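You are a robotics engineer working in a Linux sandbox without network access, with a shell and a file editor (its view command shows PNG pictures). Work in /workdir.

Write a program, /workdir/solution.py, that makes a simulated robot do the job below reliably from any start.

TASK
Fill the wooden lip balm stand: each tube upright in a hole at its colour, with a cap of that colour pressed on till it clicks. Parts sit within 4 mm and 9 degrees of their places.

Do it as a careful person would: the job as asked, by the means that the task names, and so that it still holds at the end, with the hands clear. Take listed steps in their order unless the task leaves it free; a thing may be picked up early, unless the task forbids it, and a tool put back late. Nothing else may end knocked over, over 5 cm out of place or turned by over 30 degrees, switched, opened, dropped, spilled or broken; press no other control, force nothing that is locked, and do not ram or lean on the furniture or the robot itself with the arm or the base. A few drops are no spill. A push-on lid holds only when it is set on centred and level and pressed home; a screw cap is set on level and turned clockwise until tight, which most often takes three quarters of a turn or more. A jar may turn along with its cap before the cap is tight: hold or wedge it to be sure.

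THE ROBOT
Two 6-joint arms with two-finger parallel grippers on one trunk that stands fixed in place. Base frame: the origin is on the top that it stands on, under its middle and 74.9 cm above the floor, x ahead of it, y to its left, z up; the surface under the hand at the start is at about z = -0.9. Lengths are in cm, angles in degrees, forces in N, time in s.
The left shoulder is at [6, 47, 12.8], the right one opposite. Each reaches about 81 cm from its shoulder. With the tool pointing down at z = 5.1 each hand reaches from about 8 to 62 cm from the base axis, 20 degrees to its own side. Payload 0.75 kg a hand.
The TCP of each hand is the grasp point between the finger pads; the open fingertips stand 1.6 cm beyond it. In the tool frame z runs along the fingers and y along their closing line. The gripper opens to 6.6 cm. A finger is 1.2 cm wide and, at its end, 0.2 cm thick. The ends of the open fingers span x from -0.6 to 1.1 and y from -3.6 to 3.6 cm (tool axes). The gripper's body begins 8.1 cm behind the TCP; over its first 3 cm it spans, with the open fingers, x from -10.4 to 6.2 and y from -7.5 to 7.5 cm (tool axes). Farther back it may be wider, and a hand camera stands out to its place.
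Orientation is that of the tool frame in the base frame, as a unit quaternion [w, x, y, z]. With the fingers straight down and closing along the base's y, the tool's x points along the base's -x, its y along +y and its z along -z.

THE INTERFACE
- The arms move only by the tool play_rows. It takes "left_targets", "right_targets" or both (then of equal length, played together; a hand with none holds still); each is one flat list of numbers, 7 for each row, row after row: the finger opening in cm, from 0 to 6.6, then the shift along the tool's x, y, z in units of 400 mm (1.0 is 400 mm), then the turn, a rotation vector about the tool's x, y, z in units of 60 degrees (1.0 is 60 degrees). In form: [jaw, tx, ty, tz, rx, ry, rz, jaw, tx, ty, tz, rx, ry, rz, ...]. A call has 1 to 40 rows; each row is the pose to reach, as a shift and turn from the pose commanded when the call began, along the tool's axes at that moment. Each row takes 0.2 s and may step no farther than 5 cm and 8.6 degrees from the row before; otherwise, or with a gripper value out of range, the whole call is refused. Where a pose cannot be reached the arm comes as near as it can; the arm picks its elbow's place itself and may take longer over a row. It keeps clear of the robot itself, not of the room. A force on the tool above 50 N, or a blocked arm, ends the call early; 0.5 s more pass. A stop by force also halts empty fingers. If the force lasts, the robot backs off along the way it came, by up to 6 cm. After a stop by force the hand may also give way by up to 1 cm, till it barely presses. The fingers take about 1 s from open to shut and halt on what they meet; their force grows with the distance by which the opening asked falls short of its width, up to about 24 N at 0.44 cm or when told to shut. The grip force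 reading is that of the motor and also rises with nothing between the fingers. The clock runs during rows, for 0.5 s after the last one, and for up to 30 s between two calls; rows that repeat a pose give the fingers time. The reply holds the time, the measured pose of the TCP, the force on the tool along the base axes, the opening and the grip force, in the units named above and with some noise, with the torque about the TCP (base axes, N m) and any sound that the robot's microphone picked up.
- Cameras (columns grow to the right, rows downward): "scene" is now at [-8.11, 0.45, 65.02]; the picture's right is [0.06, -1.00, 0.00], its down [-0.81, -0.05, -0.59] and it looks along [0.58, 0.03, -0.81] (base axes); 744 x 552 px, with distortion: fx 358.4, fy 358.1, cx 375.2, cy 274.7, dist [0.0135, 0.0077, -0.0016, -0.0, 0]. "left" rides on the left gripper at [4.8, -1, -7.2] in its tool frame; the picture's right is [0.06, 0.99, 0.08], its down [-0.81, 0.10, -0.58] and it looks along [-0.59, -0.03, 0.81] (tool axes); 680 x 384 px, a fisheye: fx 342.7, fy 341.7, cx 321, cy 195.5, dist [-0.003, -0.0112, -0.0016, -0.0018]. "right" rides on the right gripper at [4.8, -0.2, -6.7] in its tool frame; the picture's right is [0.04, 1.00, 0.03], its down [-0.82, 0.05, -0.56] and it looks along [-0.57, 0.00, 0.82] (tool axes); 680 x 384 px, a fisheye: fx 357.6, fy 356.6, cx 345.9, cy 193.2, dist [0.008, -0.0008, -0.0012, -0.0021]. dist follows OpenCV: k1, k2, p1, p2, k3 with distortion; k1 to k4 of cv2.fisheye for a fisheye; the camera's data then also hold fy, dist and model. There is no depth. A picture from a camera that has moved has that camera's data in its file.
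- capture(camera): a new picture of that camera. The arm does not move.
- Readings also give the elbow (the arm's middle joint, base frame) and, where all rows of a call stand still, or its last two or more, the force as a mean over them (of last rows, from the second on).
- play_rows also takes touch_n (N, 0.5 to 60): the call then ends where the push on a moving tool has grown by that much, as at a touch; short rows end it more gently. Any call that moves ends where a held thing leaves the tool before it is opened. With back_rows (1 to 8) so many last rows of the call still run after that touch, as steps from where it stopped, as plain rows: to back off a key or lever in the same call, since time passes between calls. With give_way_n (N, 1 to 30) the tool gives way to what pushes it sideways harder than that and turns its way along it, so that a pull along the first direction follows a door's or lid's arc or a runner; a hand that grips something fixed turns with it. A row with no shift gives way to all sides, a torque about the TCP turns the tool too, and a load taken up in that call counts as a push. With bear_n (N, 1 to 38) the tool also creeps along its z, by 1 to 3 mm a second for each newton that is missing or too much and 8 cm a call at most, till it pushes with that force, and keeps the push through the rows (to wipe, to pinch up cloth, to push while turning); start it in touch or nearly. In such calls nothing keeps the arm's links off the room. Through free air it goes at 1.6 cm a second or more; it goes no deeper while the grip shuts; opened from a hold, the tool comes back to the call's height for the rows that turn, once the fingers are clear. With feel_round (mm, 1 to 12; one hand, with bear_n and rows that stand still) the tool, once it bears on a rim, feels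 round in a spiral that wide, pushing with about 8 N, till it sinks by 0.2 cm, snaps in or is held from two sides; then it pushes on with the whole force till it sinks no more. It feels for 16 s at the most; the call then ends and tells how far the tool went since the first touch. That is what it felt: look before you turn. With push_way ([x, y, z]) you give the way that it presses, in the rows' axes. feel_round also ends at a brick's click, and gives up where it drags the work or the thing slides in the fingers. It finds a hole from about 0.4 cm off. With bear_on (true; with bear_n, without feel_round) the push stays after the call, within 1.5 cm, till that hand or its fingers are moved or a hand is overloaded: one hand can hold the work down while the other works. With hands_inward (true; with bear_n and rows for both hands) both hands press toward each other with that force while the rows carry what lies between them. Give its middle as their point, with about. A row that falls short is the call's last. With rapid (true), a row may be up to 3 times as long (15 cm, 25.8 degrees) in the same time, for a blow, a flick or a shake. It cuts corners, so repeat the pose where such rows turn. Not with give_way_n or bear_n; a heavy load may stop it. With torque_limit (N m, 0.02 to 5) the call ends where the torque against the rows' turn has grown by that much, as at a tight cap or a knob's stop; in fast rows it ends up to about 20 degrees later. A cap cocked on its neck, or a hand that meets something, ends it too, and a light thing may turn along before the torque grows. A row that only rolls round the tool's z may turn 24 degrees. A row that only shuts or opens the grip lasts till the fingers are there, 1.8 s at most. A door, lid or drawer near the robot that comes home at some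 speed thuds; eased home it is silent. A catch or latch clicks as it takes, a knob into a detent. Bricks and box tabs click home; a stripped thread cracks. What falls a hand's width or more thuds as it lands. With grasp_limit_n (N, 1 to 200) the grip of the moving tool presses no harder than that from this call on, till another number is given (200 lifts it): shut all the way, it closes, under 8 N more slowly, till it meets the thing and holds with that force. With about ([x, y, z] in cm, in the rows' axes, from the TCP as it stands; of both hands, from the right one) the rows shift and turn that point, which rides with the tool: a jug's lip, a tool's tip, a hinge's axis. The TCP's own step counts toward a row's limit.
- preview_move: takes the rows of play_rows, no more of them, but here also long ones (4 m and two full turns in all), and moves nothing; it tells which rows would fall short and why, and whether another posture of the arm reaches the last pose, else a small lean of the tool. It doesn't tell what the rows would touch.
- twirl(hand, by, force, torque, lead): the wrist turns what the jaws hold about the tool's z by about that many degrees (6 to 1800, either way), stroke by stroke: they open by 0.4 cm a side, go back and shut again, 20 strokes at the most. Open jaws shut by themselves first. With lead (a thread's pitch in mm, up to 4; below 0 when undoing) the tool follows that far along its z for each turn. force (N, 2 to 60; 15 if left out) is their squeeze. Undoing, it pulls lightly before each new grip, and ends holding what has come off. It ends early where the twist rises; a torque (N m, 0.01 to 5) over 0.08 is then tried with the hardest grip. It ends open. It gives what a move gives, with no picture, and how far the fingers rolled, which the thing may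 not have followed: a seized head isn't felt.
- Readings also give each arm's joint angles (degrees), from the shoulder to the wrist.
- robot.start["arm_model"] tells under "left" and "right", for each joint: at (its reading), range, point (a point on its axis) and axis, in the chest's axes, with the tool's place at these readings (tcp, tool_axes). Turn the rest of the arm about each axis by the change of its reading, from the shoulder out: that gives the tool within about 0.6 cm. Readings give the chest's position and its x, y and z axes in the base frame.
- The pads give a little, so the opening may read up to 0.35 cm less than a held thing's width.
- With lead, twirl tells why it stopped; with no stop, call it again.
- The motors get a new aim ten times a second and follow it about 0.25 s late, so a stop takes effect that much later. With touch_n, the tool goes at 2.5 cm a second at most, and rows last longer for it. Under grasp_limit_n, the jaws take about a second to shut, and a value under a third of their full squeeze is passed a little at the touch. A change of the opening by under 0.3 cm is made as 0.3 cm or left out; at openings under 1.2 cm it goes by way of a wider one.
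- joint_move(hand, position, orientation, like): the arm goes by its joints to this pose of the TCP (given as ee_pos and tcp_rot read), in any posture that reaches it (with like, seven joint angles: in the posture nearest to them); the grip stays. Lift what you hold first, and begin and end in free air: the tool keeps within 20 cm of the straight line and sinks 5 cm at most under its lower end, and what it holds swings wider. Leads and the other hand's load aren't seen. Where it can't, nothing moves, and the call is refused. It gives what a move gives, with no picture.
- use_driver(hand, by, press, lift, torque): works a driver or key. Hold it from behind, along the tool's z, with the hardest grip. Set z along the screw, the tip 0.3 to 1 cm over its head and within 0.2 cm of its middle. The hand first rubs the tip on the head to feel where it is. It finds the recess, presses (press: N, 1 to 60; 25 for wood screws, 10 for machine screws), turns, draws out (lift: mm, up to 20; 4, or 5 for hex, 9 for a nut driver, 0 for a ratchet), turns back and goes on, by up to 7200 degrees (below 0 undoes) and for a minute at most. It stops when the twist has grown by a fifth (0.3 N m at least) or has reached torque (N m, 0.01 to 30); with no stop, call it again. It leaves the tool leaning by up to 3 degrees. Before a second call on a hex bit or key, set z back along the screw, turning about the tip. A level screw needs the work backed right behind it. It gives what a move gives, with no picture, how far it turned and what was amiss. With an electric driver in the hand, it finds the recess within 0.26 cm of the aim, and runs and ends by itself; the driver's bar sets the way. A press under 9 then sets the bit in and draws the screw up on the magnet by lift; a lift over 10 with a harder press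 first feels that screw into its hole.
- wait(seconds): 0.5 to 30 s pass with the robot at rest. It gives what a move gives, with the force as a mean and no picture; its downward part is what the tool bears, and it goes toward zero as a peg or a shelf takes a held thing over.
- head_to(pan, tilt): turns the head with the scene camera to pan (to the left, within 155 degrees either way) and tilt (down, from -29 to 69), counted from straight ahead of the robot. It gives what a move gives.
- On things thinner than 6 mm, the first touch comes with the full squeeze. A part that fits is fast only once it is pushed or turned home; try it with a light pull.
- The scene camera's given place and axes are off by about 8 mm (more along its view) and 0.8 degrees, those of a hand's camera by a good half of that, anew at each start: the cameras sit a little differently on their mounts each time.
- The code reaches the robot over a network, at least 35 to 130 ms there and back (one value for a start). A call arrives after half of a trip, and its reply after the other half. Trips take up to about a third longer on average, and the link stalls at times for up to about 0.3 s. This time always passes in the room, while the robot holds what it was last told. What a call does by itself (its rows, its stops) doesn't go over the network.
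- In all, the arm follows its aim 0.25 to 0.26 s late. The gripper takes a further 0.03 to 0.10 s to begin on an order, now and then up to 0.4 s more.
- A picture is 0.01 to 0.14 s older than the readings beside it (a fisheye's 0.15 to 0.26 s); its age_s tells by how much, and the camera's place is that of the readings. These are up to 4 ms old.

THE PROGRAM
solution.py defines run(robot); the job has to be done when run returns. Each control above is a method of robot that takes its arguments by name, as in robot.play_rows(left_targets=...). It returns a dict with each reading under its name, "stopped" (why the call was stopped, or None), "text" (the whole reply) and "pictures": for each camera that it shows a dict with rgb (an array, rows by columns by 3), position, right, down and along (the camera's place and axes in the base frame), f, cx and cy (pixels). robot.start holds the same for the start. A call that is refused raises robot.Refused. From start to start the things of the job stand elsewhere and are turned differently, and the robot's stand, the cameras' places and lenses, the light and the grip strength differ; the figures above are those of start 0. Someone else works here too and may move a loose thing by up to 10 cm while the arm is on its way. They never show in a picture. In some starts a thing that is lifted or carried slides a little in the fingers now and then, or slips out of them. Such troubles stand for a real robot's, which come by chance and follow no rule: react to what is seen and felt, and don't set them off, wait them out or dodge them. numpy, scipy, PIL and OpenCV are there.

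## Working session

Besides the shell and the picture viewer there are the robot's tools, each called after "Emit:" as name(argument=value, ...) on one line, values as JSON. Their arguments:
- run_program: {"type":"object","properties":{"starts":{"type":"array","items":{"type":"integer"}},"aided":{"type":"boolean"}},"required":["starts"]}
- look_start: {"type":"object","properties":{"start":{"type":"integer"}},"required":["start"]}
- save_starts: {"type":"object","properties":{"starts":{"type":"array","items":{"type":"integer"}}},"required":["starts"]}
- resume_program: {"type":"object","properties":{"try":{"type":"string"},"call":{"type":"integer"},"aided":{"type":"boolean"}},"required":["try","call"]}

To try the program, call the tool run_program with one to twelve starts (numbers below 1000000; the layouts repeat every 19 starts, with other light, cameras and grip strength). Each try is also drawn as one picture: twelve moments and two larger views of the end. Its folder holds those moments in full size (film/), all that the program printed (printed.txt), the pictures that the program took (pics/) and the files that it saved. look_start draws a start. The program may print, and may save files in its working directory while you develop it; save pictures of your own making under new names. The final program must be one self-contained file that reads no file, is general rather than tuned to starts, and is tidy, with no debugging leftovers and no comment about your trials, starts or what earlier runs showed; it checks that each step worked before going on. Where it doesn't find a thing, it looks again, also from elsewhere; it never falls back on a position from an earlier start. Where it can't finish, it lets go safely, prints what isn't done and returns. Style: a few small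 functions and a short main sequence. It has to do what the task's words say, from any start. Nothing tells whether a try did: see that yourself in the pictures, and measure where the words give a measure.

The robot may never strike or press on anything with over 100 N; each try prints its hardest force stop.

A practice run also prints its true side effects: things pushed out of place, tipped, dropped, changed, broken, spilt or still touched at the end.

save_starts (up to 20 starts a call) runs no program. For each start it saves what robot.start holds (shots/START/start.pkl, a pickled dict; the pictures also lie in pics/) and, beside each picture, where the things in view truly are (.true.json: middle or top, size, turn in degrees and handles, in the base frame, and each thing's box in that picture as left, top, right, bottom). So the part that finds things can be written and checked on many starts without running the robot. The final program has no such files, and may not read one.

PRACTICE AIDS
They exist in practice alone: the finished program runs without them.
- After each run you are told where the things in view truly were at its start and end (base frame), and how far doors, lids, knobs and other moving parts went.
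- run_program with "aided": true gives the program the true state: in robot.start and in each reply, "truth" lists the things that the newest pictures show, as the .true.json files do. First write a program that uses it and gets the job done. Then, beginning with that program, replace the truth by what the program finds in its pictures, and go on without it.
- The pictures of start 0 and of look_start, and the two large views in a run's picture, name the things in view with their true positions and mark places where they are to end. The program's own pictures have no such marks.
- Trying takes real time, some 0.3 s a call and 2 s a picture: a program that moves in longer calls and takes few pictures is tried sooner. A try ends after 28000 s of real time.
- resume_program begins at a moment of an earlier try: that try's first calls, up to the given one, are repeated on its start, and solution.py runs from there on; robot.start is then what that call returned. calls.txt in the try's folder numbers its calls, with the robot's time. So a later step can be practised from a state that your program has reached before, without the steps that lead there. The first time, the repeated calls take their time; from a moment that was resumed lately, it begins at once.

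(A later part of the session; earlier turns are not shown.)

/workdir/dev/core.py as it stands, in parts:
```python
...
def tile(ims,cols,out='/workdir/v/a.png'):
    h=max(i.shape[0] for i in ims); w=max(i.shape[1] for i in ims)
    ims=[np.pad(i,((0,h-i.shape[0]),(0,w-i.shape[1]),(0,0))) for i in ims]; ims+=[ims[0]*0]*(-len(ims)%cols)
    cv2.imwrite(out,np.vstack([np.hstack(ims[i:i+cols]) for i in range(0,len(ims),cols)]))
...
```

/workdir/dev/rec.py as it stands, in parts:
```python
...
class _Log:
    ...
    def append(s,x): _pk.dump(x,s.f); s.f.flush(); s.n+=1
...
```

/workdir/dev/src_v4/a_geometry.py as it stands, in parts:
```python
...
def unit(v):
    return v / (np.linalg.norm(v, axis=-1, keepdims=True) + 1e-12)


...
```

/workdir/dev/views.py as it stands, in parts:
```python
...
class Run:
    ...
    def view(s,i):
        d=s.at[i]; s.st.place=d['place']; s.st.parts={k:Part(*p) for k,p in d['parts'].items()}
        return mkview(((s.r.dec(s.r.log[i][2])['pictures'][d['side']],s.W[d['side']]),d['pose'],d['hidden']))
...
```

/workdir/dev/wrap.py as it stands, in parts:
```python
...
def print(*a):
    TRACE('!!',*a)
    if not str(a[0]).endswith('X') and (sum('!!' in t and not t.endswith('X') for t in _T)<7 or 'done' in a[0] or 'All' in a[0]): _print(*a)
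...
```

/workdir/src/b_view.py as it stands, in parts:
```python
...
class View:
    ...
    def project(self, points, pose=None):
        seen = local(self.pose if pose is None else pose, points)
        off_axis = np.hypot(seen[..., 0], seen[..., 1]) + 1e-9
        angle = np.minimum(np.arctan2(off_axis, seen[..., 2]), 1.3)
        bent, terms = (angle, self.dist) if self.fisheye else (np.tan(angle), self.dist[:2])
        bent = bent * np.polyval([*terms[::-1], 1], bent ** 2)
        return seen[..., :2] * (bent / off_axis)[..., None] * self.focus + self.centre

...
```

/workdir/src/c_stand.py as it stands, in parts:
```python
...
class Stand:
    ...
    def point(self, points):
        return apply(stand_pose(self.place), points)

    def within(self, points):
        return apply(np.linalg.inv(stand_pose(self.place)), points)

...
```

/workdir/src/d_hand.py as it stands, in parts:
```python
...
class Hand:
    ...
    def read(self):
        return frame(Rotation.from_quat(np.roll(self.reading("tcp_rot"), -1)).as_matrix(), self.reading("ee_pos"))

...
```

```bash
cd /workdir && cat src/h_job.py
```

```text
# ---------------------------------------------------------------- fetching a part

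def look_around(hand, point, others, failures=0):
    """Pictures of a point from several sides."""
    views = []
    for pose in view_poses(hand, point, others, failures):
        hand.travel(pose, WIDE)
        views.append(screened(hand.look(), hand.stand, point))
    if len(views) < 2:
        raise Mishap("the place is out of reach")
    return views


def come_down(hand, pose, beyond):
    """Lower the fingertips to a pose and beyond it, until they touch. Gives the height that is left."""
    goal = apply(pose, TIP)
    hand.line_up(TIP, np.r_[goal[:2], apply(hand.pose(), TIP)[2] - 1.3])
    return hand.lower(TIP, goal - beyond * UP, step=0.55)


def carry(hand, held, pose, others):
    hand.move(*carrying_poses(hand, held, pose, others), pace=2)


def let_go(hand):
    hand.relax()
    hand.grip(AJAR)
    hand.move(shifted(hand.pose(), 4.5 * UP), pace=1.2)


def put_down(hand, held, pose, others):
    carry(hand, held, hand.above(pose, 1.5), others)
    come_down(hand, pose, beyond=1.5)
    let_go(hand)


def pick_up(hand, part, grip, others):
    """Grip a part after a last, close look and lift it. Gives the part in the tool frame."""
    pose = part.pose @ grip
    opening = AJAR if trouble(hand, pose, AJAR, others) < trouble(hand, pose, NARROW, others) + 0.3 else NARROW
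    hand.travel(hand.above(pose, hull(part, 0)[:, 2].max() - apply(pose, TIP)[2] + 1.5), opening)
    part, _, share, evidence = fit_parts([screened(hand.look(), hand.stand, middle(part))], [part], [(0.3, 1)], (14, 8, 4, 3))[0]
    TRACE("close", hand.jaw, gap(pose, part.pose @ grip), evidence, round(share, 2))
    if share < 0.33 and evidence < -8:
        raise Mishap("the part has moved")
    if come_down(hand, part.pose @ grip, beyond=0) > 0.6:
        raise Mishap("the fingers are blocked")
    TRACE("down", apply(hand.pose(), TIP) - apply(part.pose @ grip, TIP))
    if abs(hand.grip(0) - 2 * RADIUS[part.kind] * part.size + 0.1) > 0.3:
        hand.grip(NARROW)
        raise Mishap("the grip missed")
    held = part._replace(pose=np.linalg.inv(hand.pose()) @ part.pose, sunk=False)
    TRACE("gripped", hand.reading("opening"), middle(held), held.pose[:3, 2])
    hand.move(shifted(hand.pose(), 2.5 * UP), pace=0.6)
    return centred(held, axes_along(held.pose[:3, 2] * [1, 0, 1]), middle(held) * [1, 0, 1])


def roll_free(hand, part, others):
    """Lay the closed fingertips on a part that is hemmed in, and draw it toward the open."""
    stand, top = hand.stand, np.r_[middle(part)[:2], middle(part)[2] + RADIUS[part.kind]]
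    walls = BLOCKS[:, 1, 2] > stand.within(middle(part))[2] - 0.3

    def room(way):
        points = spine(part, [0.1, 0.3, 0.5, 0.7, 0.9]) + way
        free = min(stand.distances(points)[:, walls].min(), cdist(points, others).min(initial=9) - RADIUS["cap"])
        return free - 0.3 * abs(way @ part.pose[:3, 2])

    way = max(LEVEL_WAYS, key=room)
    poses = [frame(axes, top - axes @ TIP) for axes in (tool_axes(*pair) for pair in product(HEADINGS, range(-30, 41, 10)))]
    costs = [trouble(hand, pose, 0, others) - abs(pose[:3, 0] @ way) for pose in poses]
    if min(costs) == np.inf or np.ptp(hull(part, 0)[:, 2]) > 5:
        raise Mishap(f"the {part.kind} cannot be reached")
    TRACE("roll", way, min(costs))
    pose = poses[np.argmin(costs)]
    hand.travel(hand.above(pose, 2), opening=0)
    come_down(hand, pose, beyond=0.5)
    hand.play(hand.arm.path(hand.aim, shifted(hand.aim, 2.2 * way + 0.25 * UP), 0.25))


def fetch(hand, rough, kind, goal, others, failures):
    """Get a part into the hand so that it can go to its goal, turning it over on the board if need be."""
    for _ in range(7):
        part = recognise(look_around(hand, middle(rough), others, failures), rough, hand.stand)
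        if part.kind != kind:
            raise Mishap(f"that is no {kind}")
        plan = choose_plan(hand, part, goal, others, failures)
        if plan is None:
            roll_free(hand, part, others)
            rough = part
            continue
        TRACE("plan", round(tilt_of(part.pose[:3, 2])), "to", round(tilt_of(plan.goal[:3, 2])), hand.stand.within(plan.goal[:3, 3]), "lean", round(tilt_of(-plan.pick[:3, 2])), hand.arm.angles(part.pose @ plan.pick).round(), hand.arm.angles(plan.put).round())
        held = pick_up(hand, part, plan.pick, others)
        if plan.goal is goal:
            return held, plan.put
        put_down(hand, held, plan.put, others)
        rough = held._replace(pose=plan.goal)
    raise Mishap(f"the {kind} does not come upright")


# ---------------------------------------------------------------- seating a part

def sight(hand, watcher, held, seat):
    """Measure the held part, in the tool frame, and its seat with both hands' cameras."""
    views = [screened(view, hand.stand, spine(seat, 0) + UP) for view in (hand.look(), watcher.look().hide(hand.fingers()))]
    tool, steps = hand.pose(), np.arange(-1.8, 1.9, 0.12)
    part = held._replace(pose=tool @ held.pose)
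    doubts = [(0.25, 4), (0.12, 1) if seat.kind == "tube" else (0.05, 0.1)]
    seen, target = fit_parts(views, [part, seat], doubts, (10, 6, 4, 3))
    if seen.share < 0.7:
        slid = [centred(part, turn(angle * tool[:3, 1]) @ part.pose[:3, :3], middle(part)) for angle in range(-42, 43, 6)]
        for guess in likeliest(views, slid, cloud(steps, 0, steps) @ tool[:3, :3].T)[:3]:
            other = fit_parts(views, [guess, seat], doubts, (10, 6, 4, 3))
            TRACE("other", seen.evidence, other[0].evidence)
            seen, target = other if other[0].evidence > seen.evidence + 12 else (seen, target)
    TRACE("sight", spine(seen.part, 1) - spine(target.part, 0), local(tool, spine(seen.part, 1)) - spine(held, 1), np.degrees(seen.part.pose[:2, 2]), seen.shown, target.shown, round(seen.share, 2), round(target.share, 2))
    if seen.shown.min() < 0.15 or seen.share < 0.45 or target.shown.max() < 0.3:
        raise Mishap(f"the {held.kind} or its seat cannot be made out")
    return seen.part._replace(pose=np.linalg.inv(tool) @ seen.part.pose), target.part


def over(hand, held, seat, axes, height):
    """The tool's pose, near these axes, from which a part's foot comes down this far and enters its seat upright."""
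    foot, axes = spine(held, 1), turn(np.degrees(np.cross(axes @ held.pose[:3, 2], UP))) @ axes
    pose = hand.above(frame(axes, spine(seat, 0) - 0.7 * UP - axes @ foot), height + 0.7, foot)
    if hand.arm.strain(pose) > 1.5 or hand.stand.distances(apply(pose, BODY))[:, 0].min() < 5:
        raise Mishap(f"the {held.kind} has turned too far in the fingers")
    return pose


def mate(hand, watcher, held, seat, axes):
    """Line the held part up with its seat and lower it nearly home. If it keeps catching on the rim, aim a little aside."""
    for aside in [0, 0, *0.13 * LEVEL_WAYS[[0, 8, 16, 4, 12, 20]]]:
        held, seat = sight(hand, watcher, held, seat)
        start = over(hand, held, seat, axes, 1.3)
        if norm(gap(hand.pose(), start)[3:]) > 3 or norm(gap(hand.pose(), start)[:2]) > 0.7:
            hand.move(start, pace=0.6)
        hand.lower(spine(held, 1), spine(seat, 0) + 0.55 * UP, step=0.5)
        held, seat = sight(hand, watcher, held, seat)
        foot, mouth, depth = spine(held, 1), spine(seat, 0) + aside, OVERLAP[held.kind] * held.size
        hand.line_up(foot, mouth)
        TRACE("lined", apply(hand.pose(), foot) - mouth)
        entered = hand.lower(foot, mouth - 0.5 * UP, step=0.25) < 0.1
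        if entered and hand.lower(foot, mouth - (depth - 0.15) * UP, step=0.5) < depth - 0.8 or hand.clicked:
            return
        TRACE("stalled", apply(hand.pose(), foot) - mouth, hand.reading("contact_force"))
        hand.move(over(hand, held, seat, axes, 1.3), pace=0.5)
    raise Mishap(f"the {held.kind} does not go in")


def press(hand, most):
    """Press down harder and harder until the cap clicks or the fingers slide."""
    start = hand.read()
    with suppress(Mishap):
        for force in range(6, most + 1, 4):
            if hand.clicked or start[2, 3] - hand.read()[2, 3] > 0.7:
                break
            hand.push(start, force)
            TRACE("press", force, hand.reading("contact_force"), gap(start, hand.read())[:3], hand.clicked)


def press_top(hand, cap, others):
    """Press a cap home with the closed fingertips on its top."""
    corner = TIP + [0.35, 0, 0]
    poses = [frame(axes, spine(cap, 0) - axes @ corner) for axes in (tool_axes(*pair) for pair in product(HEADINGS, (5, 15, 25)))]
    pose = min(poses, key=lambda pose: trouble(hand, shifted(pose, UP), 0, others) + pose[2, 2])
    hand.travel(hand.above(pose, 1.5), opening=0)
    if come_down(hand, pose, beyond=0.8) < 0.2:
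        raise Mishap("the fingertips missed the cap")
    press(hand, 42)
    hand.relax()


def seated(views, part):
    """The part as the views show it in its place; None if it isn't there."""
    seen = fit_parts(views, [part], [(0.15, 2)], (8, 5, 3))[0]
    step = gap(part.pose, seen.part.pose)
    TRACE("seated", step, seen.shown, round(seen.share, 2))
    return seen.part if seen.share > 0.6 and norm(step[:3]) < 0.45 and norm(step[3:5]) < 8 else None


# ---------------------------------------------------------------- the job

# Where the left hand looks from: its place from the stand's middle, its heading and its lean.
STAND_VIEWS = (([-8, 5, 17], 0, 0), ([-6, 6, 9], -45, 20), ([1, 10, 9], -85, 25), ([-2, 22, 13], -80, 15))
SEARCH_VIEWS = (([-2, 4, 13], 180, -20), ([-2, 14, 15], -140, -10), ([-7, 10, 12], -80, 0), ([0, 28, 19], 0, 0))
PARKED = ([-3, 33, 21], -45, 10)
ROUNDS, ATTEMPTS = 3, 5


def station(hand, place, heading, lean):
    return frame(tool_axes(heading * hand.sign, lean), hand.stand.place[:3] + np.multiply(place, [1, hand.sign, 1]))


def park(hand):
    hand.travel(station(hand, *PARKED))


def calibrate(hand):
    """Learn where a hand and its camera truly are from its views of the stand."""
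    seen = 0
    for where in 2 * STAND_VIEWS:
        hand.move(station(hand, *where))
        if seen or hand.find_mount():
            seen += hand.look(search=not seen).stand_edges >= ENOUGH_EDGES
        if seen == len(STAND_VIEWS):
            return park(hand)
    raise Mishap(f"the {hand.side} hand's camera does not find the stand")


class Bench:
    """The robot with what it knows of its work."""

    def __init__(self, robot):
        self.robot, self.white = robot, white_of(robot.start["pictures"]["scene"]["rgb"])
        self.camera_error, self.visited, self.fallen, self.unsure, self.clicked = np.zeros(6), [], [], set(), set()
        self.stand = self.find_stand()
        left, right = self.hands = [Hand(robot, side, self.stand) for side in ("left", "right")]
        park(left)
        calibrate(right)
        calibrate(left)
        view, outline = self.scene(), placed(stand_pose(self.stand.place), self.stand.outline)
        self.camera_error = fit_edges([view], lambda _, step: (outline, nudge(view.pose, step)),
                                      np.zeros(6), spread(1.5, 1, 1.5, 0.6, 0.6, 0.6), (4, 3, 2)).values
        self.survey()
        self.caps = [middle(part) for part in self.loose if part.kind == "cap" and self.stand.distances(middle(part))[1] > 5]

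    def scene(self):
        view = View(self.robot.capture(camera="scene")["pictures"]["scene"], self.white)
        view.pose = nudge(view.pose, self.camera_error)
        return view

    def find_stand(self):
        for pan, tilt in ((0, 60), (15, 50), (-15, 50), (0, 55)):
            view = self.scene()
            stand = Stand(view)
            if stand.locate(view, size_doubt=0.04) > 3 * ENOUGH_EDGES:
                return stand
            self.robot.head_to(pan=pan, tilt=tilt)
        raise Mishap("the stand is not in sight")

    def survey(self):
        self.overview = self.scene()
        if self.stand.locate(self.overview) < ENOUGH_EDGES:
            raise Mishap("the stand is not in sight")
        self.loose = spot_parts([self.overview], self.stand)
        TRACE("loose", "".join(p.colour[0].upper() if p.kind == "tube" else p.colour[0] for p in self.loose), self.stand.place)

    def search(self):
        """The loose parts as the scene camera and both hands, from several places, see them."""
        views = [self.overview]
        for hand in self.hands:
            for where in SEARCH_VIEWS:
                hand.travel(station(hand, *where), WIDE)
                views.append(hand.look())
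            park(hand)
        return spot_parts(views, self.stand)

    def visits(self, kind, part):
        return sum(norm(middle(part) - point) < 2 and wanted == (kind, part.colour) for wanted, point in self.visited)

    def find(self, kind, colour):
        """The loose part that is most likely of this kind and colour. What has fallen onto the stand is taken first."""
        def rank(part):
            x, y, _ = self.stand.within(middle(part))
            astray = kind == "tube" and any(norm(middle(part) - cap) < 1 for cap in self.caps)
            return self.visits(kind, part) + 0.3 * (part.kind != kind) + 9 * astray - 0.6 * (abs(x) < 6 and abs(y) < 11)

        due = sum(label == colour and (kind, hole) not in self.stand.parts for hole, label in enumerate(self.stand.colours))
        parts = [part for part in self.fallen + self.loose if part.colour == colour]
        if sum(rank(part) < 1.35 for part in parts) < due:
            parts += [part for part in self.search() if part.colour == colour]
        if not parts:
            raise Mishap(f"no loose {colour} {kind} is in sight")
        found = min(parts, key=rank)
        TRACE("found", found.kind, self.stand.within(middle(found)), [round(float(rank(p)), 1) for p in parts])
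        self.visited.append(((kind, colour), middle(found)))
        # A fallen tube may have been spotted as several caps.
        reach = 3.5 if (kind, found.kind) == ("tube", "cap") else 1.5
        self.loose = [part for part in self.loose if part.colour != colour or norm(middle(part) - middle(found)) > reach]
        return found

    def others(self):
        """Points along the axes of all parts but the one last found."""
        return np.reshape([spine(part, np.linspace(0.08, 0.9, 7) if part.kind == "tube" else np.linspace(0.25, 0.5, 7))
                           for part in self.loose + list(self.stand.parts.values())], (-1, 3))

    def nearest(self, part, failures=0):
        """The two hands, first the one on a part's side; on the stand they take turns after two failures each."""
        y = self.stand.within(middle(part))[1]
        return self.hands[::1 if (y > 0) != (abs(y) < 7 and failures % 4 > 1) else -1]


def places(stand, kind, hole):
    """The seat of a hole's tube or cap, and that part as it is to sit there."""
    seat = stand.parts["tube", hole] if kind == "cap" else Part("hole", "", frame(np.eye(3), stand.point(HOLES[hole])), stand.size)
    top = spine(seat, 0) + (LENGTH[kind] - OVERLAP[kind]) * stand.size * UP
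    return seat, Part(kind, stand.colours[hole], frame(np.eye(3), top), stand.size)


def pass_over(hand, rough, kind, others, failures):
    """Stand a part in the middle of the board, for the other hand to take."""
    part = resting(rough._replace(kind=kind), UP, rest_spots(hand, others, lanes=(6, 1, 11))[0])
    put_down(hand, *fetch(hand, rough, kind, part.pose, others, failures), others)
    park(hand)
    return part


def bring(bench, kind, hole):
    """Fetch a tube or a cap and set it in its place. Gives the part as it is then seen there, or None."""
    seat, goal = places(bench.stand, kind, hole)
    rough = bench.find(kind, goal.colour)
    failures, others = bench.visits(kind, rough) - 1, bench.others()
    hand, watcher = bench.nearest(rough, failures)
    if seating(hand, kind, goal.pose, others).min() == np.inf:
        rough = pass_over(hand, rough, kind, others, failures)
        hand, watcher = watcher, hand
    held, put = fetch(hand, rough, kind, goal.pose, others, failures)
    bench.unsure.add((kind, hole))
    bench.fallen = [part for part in bench.fallen if norm(middle(part) - middle(rough)) > 3]
    carry(hand, held, over(hand, held, seat, put[:3, :3], 1.7), others)
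    watcher.travel(watch_pose(watcher, put, spine(seat, 0), others), WIDE)
    mate(hand, watcher, held, seat, put[:3, :3])
    if kind == "cap":
        press(hand, 34)
    let_go(hand)
    return seated([screened(view, bench.stand, spine(goal, 0)) for view in (watcher.look(), hand.look())], goal)


def inspect(bench, kind, hole):
    """See whether a part has got to its place after all, and press a cap that has not clicked. Gives the part, or None."""
    _, goal = places(bench.stand, kind, hole)
    hand, others = bench.nearest(goal)[0], bench.others()
    views = look_around(hand, spine(goal, 0.2), others)
    part = seated(views, goal)
    if part is None:
        bench.unsure.discard((kind, hole))
        with suppress(Mishap):
            bench.fallen.append(recognise(views, goal, bench.stand))
    elif kind == "cap" and hole not in bench.clicked:
        press_top(hand, part, others)
    return part


def withdraw(bench, hand):
    """Set down what the hand still holds, and park it."""
    if hand.holds():
        others = bench.others()
        spot = rest_spots(hand, others)[0] + 3.5 * UP
        poses = [frame(axes, spot - axes @ TIP) for axes in turn(np.outer(HEADINGS, UP)) @ hand.pose()[:3, :3]]
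        pose = min(poses, key=lambda pose: trouble(hand, pose, AJAR, others))
        hand.travel(hand.above(pose, 3))
        come_down(hand, pose, beyond=3.3)
        let_go(hand)
    park(hand)


def clear_hands(bench):
    for hand in sorted(bench.hands, key=Hand.holds):
        for _ in range(3):
            with suppress(Mishap):
                withdraw(bench, hand)
                break


def attempt(bench, kind, hole):
    """One attempt to get a tube or a cap into its place. It counts if the part is seen there, and a cap has clicked."""
    TRACE("=====", kind, hole)
    try:
        bench.survey()
        part = (inspect if (kind, hole) in bench.unsure else bring)(bench, kind, hole)
    except Mishap as mishap:
        print(f"{kind} {hole + 1}: {mishap}")
        part = None
    clear_hands(bench)
    for hand in bench.hands:
        if hand.clicked and kind == "cap":
            bench.clicked.add(hole)
        hand.clicked = False
    if part and (kind == "tube" or hole in bench.clicked):
        bench.stand.parts[kind, hole] = part


def run(robot):
    try:
        bench = Bench(robot)
    except Mishap as mishap:
        print(f"Nothing is done: {mishap}.")
        return
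    stand = bench.stand
    for kind, _, hole, _ in product(("tube", "cap"), range(ROUNDS), range(8), range(ATTEMPTS)):
        if (kind, hole) not in stand.parts and (kind == "tube" or ("tube", hole) in stand.parts):
            attempt(bench, kind, hole)
    missing = [f"{kind} {hole + 1}" for kind, hole in product(("tube", "cap"), range(8)) if (kind, hole) not in stand.parts]
    print("Not done: " + ", ".join(missing) if missing else "All eight tubes are in the stand and capped.")
```

```bash
cd /workdir && for f in ed core views starts t45 t46 t47 t21 t31 sum rec wrap pic t35 e12; do echo "## $f"; cat dev/$f.py; done
```

```text
## ed
def sub(f,a,b,cnt=1):
    s=open(f).read(); assert a in s,(f,a); open(f,'w').write(s.replace(a,b,cnt))
def between(f,a,b,new):
    s=open(f).read(); i=s.index(a); j=s.index(b,i) if b else len(s); open(f,'w').write(s[:i]+new+s[j:])
## core
import glob,pickle,json,sys,time
for f in sorted(glob.glob('/workdir/src/*.py')): exec(compile(open(f).read(),f,'exec'))
np.set_printoptions(precision=2,suppress=True,linewidth=220)
def draw(view,outline,pose,matched=None,sc=2,im=None):
    if im is None: im=cv2.resize(view.rgb.astype(np.uint8),None,fx=sc,fy=sc,interpolation=cv2.INTER_CUBIC)[...,::-1].copy()
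    for i,q in enumerate(view.project(outline.points,pose)):
        if abs(q).max()<5000: cv2.circle(im,tuple(np.round((q+.5)*sc-.5).astype(int).tolist()),1,(255,255,0) if matched is None or matched[i] else (0,0,255),-1)
    return im
def tile(ims,cols,out='/workdir/v/a.png'):
    h=max(i.shape[0] for i in ims); w=max(i.shape[1] for i in ims)
    ims=[np.pad(i,((0,h-i.shape[0]),(0,w-i.shape[1]),(0,0))) for i in ims]; ims+=[ims[0]*0]*(-len(ims)%cols)
    cv2.imwrite(out,np.vstack([np.hstack(ims[i:i+cols]) for i in range(0,len(ims),cols)]))
def readpose(s,h):
    q=s[h+'_tcp_rot']; return frame(Rotation.from_quat([*q[1:],q[0]]).as_matrix(),s[h+'_ee_pos'])
def loadlog(run):
    import os
    if os.path.exists(f'/workdir/runs/{run}/log.pkl'): return pickle.load(open(f'/workdir/runs/{run}/log.pkl','rb'))
    f=open(f'/workdir/runs/{run}/log.pks','rb'); L=[]
    while f.peek(1): L.append(pickle.load(f))
    return L
class Replay:
    class Refused(Exception): pass
    def __init__(s,run): s.log=loadlog(run); s.start=s.dec(s.log[0][2]); s.i=0
    def dec(s,o): return dict(o,pictures={c:dict(p,rgb=p['rgb'] if p['rgb'].ndim==3 else cv2.imdecode(p['rgb'],1)) for c,p in o['pictures'].items()})
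    def __getattr__(s,n):
        def f(**kw):
            s.i+=1; assert s.log[s.i][0]==n,(s.i,n,s.log[s.i][0]); return s.dec(s.log[s.i][2])
        return f
    def save(s): pass
def replay(run,quiet=True):
    """run the try's own program on its log; gives the views it looked at"""
    g={}; exec(open(f'/workdir/runs/{run}/solution.py').read(),g); g['Rec']=lambda r:r; V=[]; r=Replay(run); look=g['Hand'].look
    if quiet: g['print']=lambda *a,**k:None
    def l(self,*a,**k):
        v=look(self,*a,**k); w=View(r.dec(r.log[r.i][2])['pictures'][self.side],self.white); w.pose,w.tool,w.side,w.i,w.hand,w.size=v.pose,self.pose(),self.side,r.i,self,self.stand.size; V.append(w); return v
    g['Hand'].look=l; g['run'](r); return V,r
def plot(x,y,xl=None,yl=None,title='',w=250,h=250,line=False):
    x,y=np.array(x,float),np.array(y,float); xl=xl or (x.min()-1e-6,x.max()+1e-6); yl=yl or (y.min()-1e-6,y.max()+1e-6)
    im=np.full((h,w,3),255,np.uint8); P=lambda a,b:(int(5+(a-xl[0])/(xl[1]-xl[0])*(w-10)),int(h-5-(b-yl[0])/(yl[1]-yl[0])*(h-10)))
    cv2.line(im,P(xl[0],0),P(xl[1],0),(180,)*3); cv2.line(im,P(0,yl[0]),P(0,yl[1]),(180,)*3); cv2.rectangle(im,(0,0),(w-1,h-1),(0,0,0))
    for i,(a,b) in enumerate(zip(x,y)):
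        cv2.circle(im,P(a,b),2,(200,0,0),-1)
        if line and i: cv2.line(im,P(x[i-1],y[i-1]),P(a,b),(200,100,100))
    cv2.putText(im,f'{title} x{xl[0]:.1f}..{xl[1]:.1f} y{yl[0]:.2f}..{yl[1]:.2f}',(3,12),0,.38,(0,0,200)); return im
def fits(run,quiet=True):
    """replay a try; gives its calls of fit_parts as (call, views, parts, doubts, reaches, result)"""
    g={}; exec(open(f'/workdir/runs/{run}/solution.py').read(),g); g['Rec']=lambda r:r; r=Replay(run); fp=g['fit_parts']; out=[]; init=g['View'].__init__
    if quiet: g['print']=lambda *a,**k:None
    def i2(self,p,w): init(self,p,w); self.src=(p,w)
    g['View'].__init__=i2
    def f(views,parts,doubts,reaches):
        o=fp(views,parts,doubts,reaches); out.append((r.i,[(v.src,v.pose.copy(),np.packbits(v.hidden>0)) for v in views],[tuple(p) for p in parts],doubts,reaches,[tuple(p) for p in o[0]])); return o
    g['fit_parts']=f
    try: g['run'](r)
    except AssertionError as e: print('replay diverged',e)
    pickle.dump(out,open(f'/workdir/runs/{run}/fits.pkl','wb')); return out
def getfits(run):
    import os
    f=f'/workdir/runs/{run}/fits.pkl'; return pickle.load(open(f,'rb')) if os.path.exists(f) else fits(run)
def mkview(t):
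    v=View(*t[0]); v.pose=t[1]; v.hidden=np.unpackbits(t[2]).reshape(v.hidden.shape).astype(np.float32); return v
def show(v,parts,W=240,H=400,txt='',gamma=.75):
    O=join([part_outline(p,v.pose[:3,3]) for p in parts]); T,N,ok=v.find_edges(O,v.pose,4); q=v.project(O.points)
    lo,hi=q.min(0).clip(0),q.max(0).clip(0,v.hidden.shape[::-1]); sc=min(W/(hi[0]-lo[0]+16),H/(hi[1]-lo[1]+16)); M=np.array([[sc,0,W/2-sc*(lo[0]+hi[0])/2],[0,sc,H/2-sc*(lo[1]+hi[1])/2]])
    im=255*(v.rgb/255)**gamma; im[...,2]+=40*(v.hidden>0); im=cv2.warpAffine(im.clip(0,255).astype(np.uint8)[...,::-1].copy(),M,(W,H),flags=cv2.INTER_CUBIC)
    for a,b,o in zip(q,T,ok):
        A,B=[tuple((M@[*x,1]).round().astype(int).tolist()) for x in (a,b)]
        if o: cv2.line(im,A,B,(0,255,255),1)
        cv2.circle(im,A,1,(255,255,0) if o else (0,0,255),-1)
    cv2.putText(im,txt,(2,12),0,.45,(0,255,255)); return im
def TRACE(*a): pass
## views
exec(open('/workdir/dev/core.py').read())
class Run:
    def __init__(s,run):
        s.name=run; s.r=r=Replay(run); s.W={c:white_of(p['rgb']) for c,p in r.start['pictures'].items()}; s.st=Stand(View(r.start['pictures']['scene'],s.W['scene'])); s.V=pickle.load(open(f'/workdir/runs/{run}/views.pkl','rb')); s.at={d['i']:d for d in s.V}
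    def view(s,i):
        d=s.at[i]; s.st.place=d['place']; s.st.parts={k:Part(*p) for k,p in d['parts'].items()}
        return mkview(((s.r.dec(s.r.log[i][2])['pictures'][d['side']],s.W[d['side']]),d['pose'],d['hidden']))
    def truth(s,i): return s.r.log[i][2].get('truth')
def crop(v,p,half=55,sc=1):
    q=v.project(p); M=np.array([[sc,0,sc*(half-q[0])],[0,sc,sc*(half-q[1])]]); return cv2.warpAffine((255*(v.rgb/255)**.8).astype(np.uint8)[...,::-1].copy(),M,(int(2*half*sc),)*2,flags=cv2.INTER_CUBIC),M
def strays(R):
    """scene views with the true loose parts (my frame), using the seated tubes for the offset"""
    off=None; out=[]
    for d in R.V[::-1]:
        if d['side']!='scene': continue
        T=[t for t in R.truth(d['i']) if 'balm' in t['name'] and t['name'].split()[-1] in('tube','cap')]; C=np.array([t['centre'] for t in T]); K=np.array([t['name'].split()[-1] for t in T])
        P=[Part(*p) for p in d['parts'].values()]; tubes=[middle(p) for p in P if p.kind=='tube']
        if tubes: D=cdist(tubes,C)+99*(K!='tube'); off=np.median(tubes-C[D.argmin(1)],0)
        free=[dict(t,kind=k,p=c+off) for t,c,k in zip(T,C,K) if not any(p.kind==k and norm(middle(p)-c-off)<1 for p in P)]
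        out.append((d,free))
    return out[::-1]
## starts
exec(open('/workdir/dev/core.py').read())
def starts():
    out={}
    for f in glob.glob('/workdir/shots/*/start.pkl'): out[int(f.split('/')[-2])]=pickle.load(open(f,'rb'))
    for f in sorted(glob.glob('/workdir/runs/*/log.pks')):
        s=int(f.split('/')[-2].split('start')[1])
        if s not in out: out[s]=Replay.dec(None,pickle.load(open(f,'rb'))[2])
    return dict(sorted(out.items()))
## t45
exec(open('/workdir/dev/starts.py').read())
import os
S=starts(); cols={}; E=[]
for s,d in S.items():
    p=d['pictures']['scene']; v=View(p,white_of(p['rgb'])); st=Stand(v); n=st.locate(v,.04); E.append(n); c=''.join(x[0] for x in st.colours); ok=cols.setdefault(s%19,c)==c
    P=spot_parts([v],st); code=''.join(p.colour[0].upper() if p.kind=='tube' else p.colour[0] for p in P)
    if not ok or n<200 or code!='RRrrVVvvLLllMMmm': print(s,s%19,n,c,ok,code,[(p.colour[0],*st.within(middle(p))[:2].round().astype(int).tolist()) for p in P if p.kind=='cap' and st.within(middle(p))[1]>-10])
print(sorted(E)[:5])
t=lambda w:np.log(w[::2]/w[1])
for s,c in((120,'scene'),(155,'right'),(102,'right'),(174,'right'),(211,'left'),(213,'left'),(136,'right')): print(s,t(white_of(S[s]['pictures'][c]['rgb'])),end=' ')
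## t46
exec(open('/workdir/dev/starts.py').read())
S=starts(); ims=[]
for s in (0,1,2,3,4,157,6,7):
    p=S[s]['pictures']['scene']; v=View(p,white_of(p['rgb'])); st=Stand(v); st.locate(v,.04)
    G=grid(np.arange(90,-30,-.4),np.arange(66,-66,-.4),-.6); im=v.sample(v.rgb,v.project(G)).astype(np.uint8)[...,::-1].copy(); P=lambda q:(int((66-q[1])/.4),int((90-q[0])/.4))
    for x in (-20,0,20,40,60,80):
        for y in (-60,-40,-20,0,20,40,60): cv2.circle(im,P([x,y]),1,(0,0,255),-1)
    B=BLOCKS[4]; cv2.polylines(im,[np.array([P(st.point([B[i,0],B[j,1],0])) for i,j in((0,0),(0,1),(1,1),(1,0))])],True,(255,255,0))
    if s==157: print([(p.kind,st.within(middle(p))) for p in spot_parts([v],st) if p.colour=='mango'])
    ims.append(im)
tile(ims,4)
## t47
exec(open('/workdir/dev/views.py').read())
from scipy.optimize import least_squares
R=Run('017_start120'); v=R.view(78); st=R.st
f=lambda p:(v.project(st.point([[p[0],p[4]+p[1],-4.1],[p[0],p[4]-p[1],-4.1],[p[2],p[4]+p[1],p[3]],[p[2],p[4]-p[1],p[3]]]))-[[305,202],[465,203],[293,64],[485,68]]).ravel()
r=least_squares(f,[24,18,30,20,0]); print(r.x,r.fun)
ims=[]
for run in ('017_start120','017_start115','017_start116','017_start117','017_start119','017_start121'):
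    R=Run(run); d=[d for d in R.V if d['side']=='scene'][-1]; v=R.view(d['i']); st=R.st; p=r.x
    im,M=crop(v,st.point([24,0,4]),110,2); q=v.project(st.point([[p[0],p[1],-4.1],[p[0],-p[1],-4.1],[p[2],-p[1],p[3]],[p[2],p[1],p[3]]]))
    cv2.polylines(im,[(np.c_[q,np.ones(4)]@M.T).astype(np.int32)],True,(255,0,0)); ims.append(im)
tile(ims,3)
## t21
exec(open('/workdir/dev/data.py').read())
L=[]
def TRACE(*a): L.append(a)
ims={'tube':[],'cap':[]}; R={}
for n,d,st,V in samples(only=[int(a) for a in sys.argv[1:]]):
    col={22:'lime',46:'rose'}.get(n,d['colour']); t=d['truth']; t0=time.time(); L.clear()
    rough=centred(Part('cap',col,None,st.size),np.eye(3),d['point'])
    try: p=recognise([screened(v,st,d["point"]) for v in V],rough,st)
    except Mishap as m: print(n,d['kind'],m,L); continue
    r=[a for a in L if a[0]=='recognise'][0]; R[n]=tuple(p)
    print(n,d['kind'],'' if p.kind==d['kind'] else 'WRONG',t['tilt'],round(tilt_of(p.pose[:3,2])),round(wrap(heading_of(p.pose[:3,2])-t['yaw'])),'h',round(middle(p)[2]-st.ground(middle(p)),2),r[5],[(float(a[1]),round(float(a[2]),2)) for a in L if a[0]=='hollow' and a[1]>.2],round(time.time()-t0,1))
    row=[]
    for v in V:
        im=show(v,[p],130,130,str(n)); row.append(im)
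    ims[d['kind']].append(np.hstack(row))
if ims['tube']: tile(ims['tube'],4)
if ims['cap']: tile(ims['cap'],4,'/workdir/v/b.png')
if len(sys.argv)==1: pickle.dump(R,open('/workdir/dev/recog.pkl','wb'))
## t31
exec(open('/workdir/dev/views.py').read())
S=[]
def TRACE(*a):
    if a[0]=='spot': S.append(a[1:])
ims=[]
for run in sys.argv[1:]:
    R=Run(run); seen=[]
    for d,free in strays(R):
        k=[x['i'] for x in R.V].index(d['i']); group=[d]
        while k+1<len(R.V) and R.V[k+1]['by'] in('sightings','search') and R.V[k+1]['side']!='scene': k+=1; group.append(R.V[k])
        if len(group)<7: continue
        R.view(d['i']); st=R.st
        on=[t for t in free if abs(st.within(t['p'])[0])<6 and abs(st.within(t['p'])[1])<15 and not any(norm(t['p']-s)<.5 for s in seen)]
        if not on: continue
        V=[R.view(g['i']) for g in group]; seen+=[t['p'] for t in on]
        for W in (V[:1],V):
            S.clear(); spot_parts(W,st)
            print(run,d['i'],len(W),[(t['kind'],[(p.colour[0],round(float(s),2),round(float(norm(middle(p)-t['p'])),1)) for p,s in S if norm(middle(p)-t['p'])<(1.5 if t['kind']=='cap' else 3)]) for t in on])
            F=[(p.colour[0],*st.within(middle(p)).round().astype(int).tolist(),round(float(s),2)) for p,s in S if min(norm(middle(p)-t['p']) for t in free)>3.2]
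            if F: print('    false',F)
## sum
import sys,glob,re,numpy as np
np.set_printoptions(precision=2,suppress=True,linewidth=200)
num=lambda s:[float(x) for x in re.findall(r'-?\d+\.?\d*(?:e[-+]?\d+)?',s)]
for f in sorted(glob.glob(f'/workdir/runs/{sys.argv[1]}_start*/trace.txt')):
    L=[l.rstrip() for l in open(f)]; W=lambda k:[l for l in L if l.split()[1:2]==[k]]
    ev=[l for l in L if re.search(r'!! .*[^X]$|roll|stalled|other',l) and 'All eight' not in l]
    rec=[num(l)[-1] for l in W('recognise')]; cl=[num(l)[-1] for l in W('close')]; se=np.array([num(l)[1:6]+num(l)[-1:] for l in W('seated')]); si=np.array([num(l)[1:] for l in W('sight')]); gr=np.array([num(l)[1:] for l in W('gripped')])
    pr=[int(a.split()[2])*(1 if 'True' in a else -1) for a,b in zip(L,L[1:]) if ' press ' in a and ' press ' not in b]
    print(f.split('/')[-2],'calls',L[-1].split()[0],'rec',min(rec),'close',min(cl),'gripy',abs(gr[:,2]).max(),'sight',si[:,-6:].min(0),'seated',abs(se[:,:5]).max(0),se[:,5].min(),'press',pr)
    for e in ev[:int(sys.argv[2]) if len(sys.argv)>2 else 12]: print('     ',e[:110])
## rec
import pickle as _pk
class _Log:
    def __init__(s): s.f=open('log.pks','wb'); s.n=0
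    def __len__(s): return s.n
    def append(s,x): _pk.dump(x,s.f); s.f.flush(); s.n+=1
class Rec:
    """dev: records every call"""
    def __init__(s,r): s._r=r; s.start=r.start; s.Refused=r.Refused; s.log=_Log(); s.log.append(('start',{},s._c(r.start)))
    def _c(s,o):
        d={k:v for k,v in o.items() if k!='pictures'}; d['pictures']={c:dict(p,rgb=cv2.imencode('.png',p['rgb'])[1]) for c,p in o.get('pictures',{}).items()}; return d
    def __getattr__(s,n):
        def f(**kw):
            o=getattr(s._r,n)(**kw); s.log.append((n,kw,s._c(o))); return o
        return f
    def save(s): pass
np.set_printoptions(precision=2,suppress=True,linewidth=200)
## wrap

_run=run; _R=[None]; _T=[]
def TRACE(*a): a[0]=="spot" or _T.append(' '.join(str(x) for x in (len(_R[0].log)-1 if not hasattr(type(_R[0]),'dec') else _R[0].i,)+a))
_print=print
def print(*a):
    TRACE('!!',*a)
    if not str(a[0]).endswith('X') and (sum('!!' in t and not t.endswith('X') for t in _T)<7 or 'done' in a[0] or 'All' in a[0]): _print(*a)
_V=[]
def _hook(cls,name):
    import sys
    f=getattr(cls,name)
    def w(self,*a,**k):
        v=f(self,*a,**k); st=getattr(self,'stand',None)
        if st: _V.append(dict(i=len(_R[0].log)-1,side=getattr(self,'side','scene'),by=sys._getframe(1).f_code.co_name,pose=v.pose.copy(),hidden=np.packbits(v.hidden>0),place=st.place.copy(),parts={k:tuple(p) for k,p in st.parts.items()},mount=getattr(self,'mount',None),edges=getattr(v,'stand_edges',0),errors=getattr(self,'errors',0)))
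        return v
    setattr(cls,name,w)
_hook(Hand,'look'); _hook(Bench,'scene')
def run(robot):
    robot=_R[0]=Rec(robot); np.random.seed(0)
    try: _run(robot)
    finally:
        if not hasattr(type(robot),'dec'): open('trace.txt','w').write('\n'.join(_T)+'\n'); _pk.dump(_V,open('views.pkl','wb'))
        robot.save()
## pic
exec(open('/workdir/dev/core.py').read())
# pic.py cols scale run:call,call[@x0,y0,x1,y1] ...
ims=[]
for a in sys.argv[3:]:
    a,_,crop=a.partition('@'); r,c=a.split(':'); R=Replay(r)
    for i in map(int,c.split(',')):
        for cam,p in R.dec(R.log[i][2])['pictures'].items():
            im=p['rgb'][...,::-1]
            if crop: x0,y0,x1,y1=map(int,crop.split(',')); im=im[y0:y1,x0:x1]
            sc=float(sys.argv[2]); im=cv2.resize(im,None,fx=sc,fy=sc,interpolation=cv2.INTER_CUBIC if sc>1 else cv2.INTER_AREA); cv2.putText(im,f'{r} {i} {cam}',(3,14),0,.5,(0,255,255)); ims.append(im)
tile(ims,int(sys.argv[1]))
## t35
exec(open('/workdir/dev/views.py').read())
import os
for dd in sorted(glob.glob(f'/workdir/runs/{sys.argv[1]}_start*/views.pkl')):
    run=dd.split('/')[-2]; R=Run(run); L=[l.split() for l in open(f'/workdir/runs/{run}/trace.txt')]; out={'tube':[],'cap':[]}
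    sc=[d for d in R.V if d['side']=='scene']; R.view(sc[1]['i']); st=R.st
    for l in L:
        if l[1]=='=====': kind=l[2]
        if l[1]=='event' or 'held' in l:
            i=int(l[0])+(l[1]=='event'); a=[d for d in sc if d['i']<i][-1]; b=([d for d in sc if d['i']>i]+[sc[-1]])[0]
            A,B=[[t for t in R.truth(d['i']) if t['name'].endswith(kind)] for d in (a,b)]
            new=[t for t in B if min(norm(np.subtract(t['centre'],u['centre'])) for u in A)>.5]; n,kw,o=R.r.log[i]; s=list(kw)[0].split('_')[0]; p=np.array(o[s+'_ee_pos'])
            f=lambda x:str(st.within(x).round().astype(int).tolist()).replace(' ','')
            out[kind].append(f"{l[2] if l[1]=='event' else 'N'}:{f(p)}>"+(f"{f(new[0]['centre'])}" if new else 'same' if len(B)==len(A) else 'LOST'))
    for k in out: print(run[4:],k[0],*out[k])
## e12

# dev harness: half of the parts are dropped once, at a random moment of lift or travel
_main=run; _pick=pick_up; _mate=mate
def run(robot):
    global pick_up,mate
    rng=np.random.default_rng(int(abs(robot.start['left_ee_pos'][0])*1000)); S=dict(n=None,hand=None,fresh=True); play=robot.play_rows
    def pick_up(hand,*a):
        held=_pick(hand,*a)
        if S['fresh'] and rng.random()<.5: S.update(n=int(rng.integers(0,25)),hand=hand)
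        S['fresh']=False
        return held
    def mate(*a):
        _mate(*a); S['fresh']=True
    def rows(**kw):
        k=list(kw)[0]
        if S['n'] is None or not k.startswith(S['hand'].side): return play(**kw)
        R=np.reshape(kw[k],(-1,7)); n=S['n']
        if R[0,0]>0: S['n']=None; return play(**kw)
        if n>=len(R): S['n']-=len(R); return play(**kw)
        R=np.vstack([R,R[-1],R[-1]])[:min(n+3,40)]; R[n:,0]=2.3; S['n']=None; S['hand'].jaw=2.3; TRACE('event',n)
        return dict(play(**{k:R.ravel().tolist()}),stopped='X')
    robot.play_rows=rows
    _main(robot)
```

```bash
cd /workdir && python3 - <<'E'
import json,glob
for s in (120,133,134,135,136,137,157):
    f=glob.glob(f'shots/{s}/pics/*scene*.true.json')[0]
    T=json.load(open(f))
    T=T if isinstance(T,list) else T.get('things',T)
    for t in T:
        if 'balm' in t['name'] and t['name'].split()[-1] in ('tube','cap'): continue
        print(s,{k:v for k,v in t.items()})
    print()
E
```

```text
(no output)
```

View /workdir/start0/pics/000_scene.png

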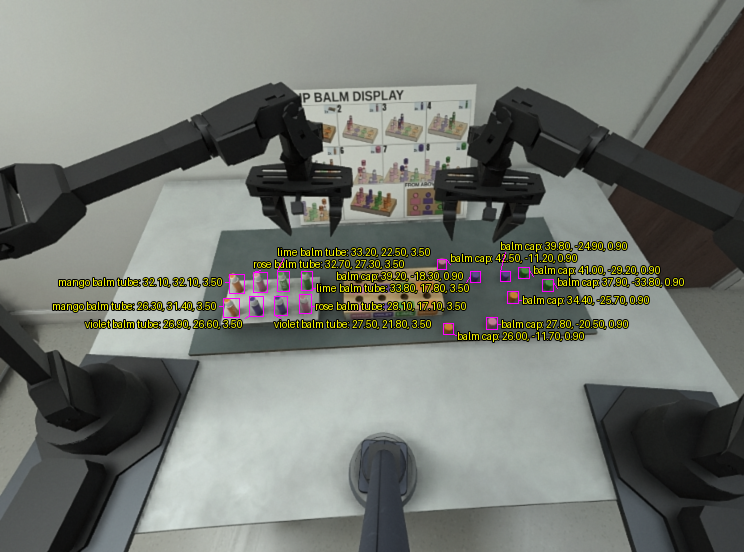

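```bash
cd /workdir && cat > dev/t48.py <<'E'
exec(open('/workdir/dev/views.py').read())
p=[22.3,21.5,39.5,19]
ims=[]
for run in ('017_start120','017_start115','017_start116','017_start117','017_start119','017_start121'):
    R=Run(run); best=[]
    for d in R.V:
        if d['side']=='scene': continue
        R.st.place=d['place']; c=R.st.point([30,0,6]); best.append((unit(c-d['pose'][:3,3])@d['pose'][:3,2],d['i']))
    v=R.view(max(best)[1]); st=R.st
    C=np.array([[p[0],p[1],-4.1],[p[0],-p[1],-4.1],[p[2],-p[1],p[3]],[p[2],p[1],p[3]]])
    P=np.vstack([np.linspace(C[k-1],C[k],30) for k in range(4)])
    im=v.rgb[...,::-1].copy()
    for q in v.project(st.point(P)): cv2.circle(im,tuple(q.astype(int).tolist()),2,(255,0,0),-1)
    ims.append(im); print(run,max(best),st.within(v.eye),st.place)
tile(ims,2)
E
python3 dev/t48.py
```

```text
017_start120 (np.float64(0.9640334038881859), 748) [-11.51 -20.13  10.75] [27.76 -0.54  3.5   1.49  1.04]
017_start115 (np.float64(0.9559472831496945), 1393) [-10.15   6.65  10.85] [32.4  -4.07  3.5  -3.67  1.  ]
017_start116 (np.float64(0.9699519482459025), 550) [-14.75 -20.35  11.28] [29.14 -3.08  3.5   6.59  0.96]
017_start117 (np.float64(0.9918188675675917), 324) [-11.75   4.32   7.64] [32.42  3.94  3.5  -1.74  1.  ]
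017_start119 (np.float64(0.9442160959840933), 877) [-16.88  19.26  10.08] [32.65  0.07  3.5  -5.24  1.03]
017_start121 (np.float64(0.950659958643422), 519) [-17.07 -19.41  10.33] [35.11 -2.5   3.5   2.4   1.04]
```

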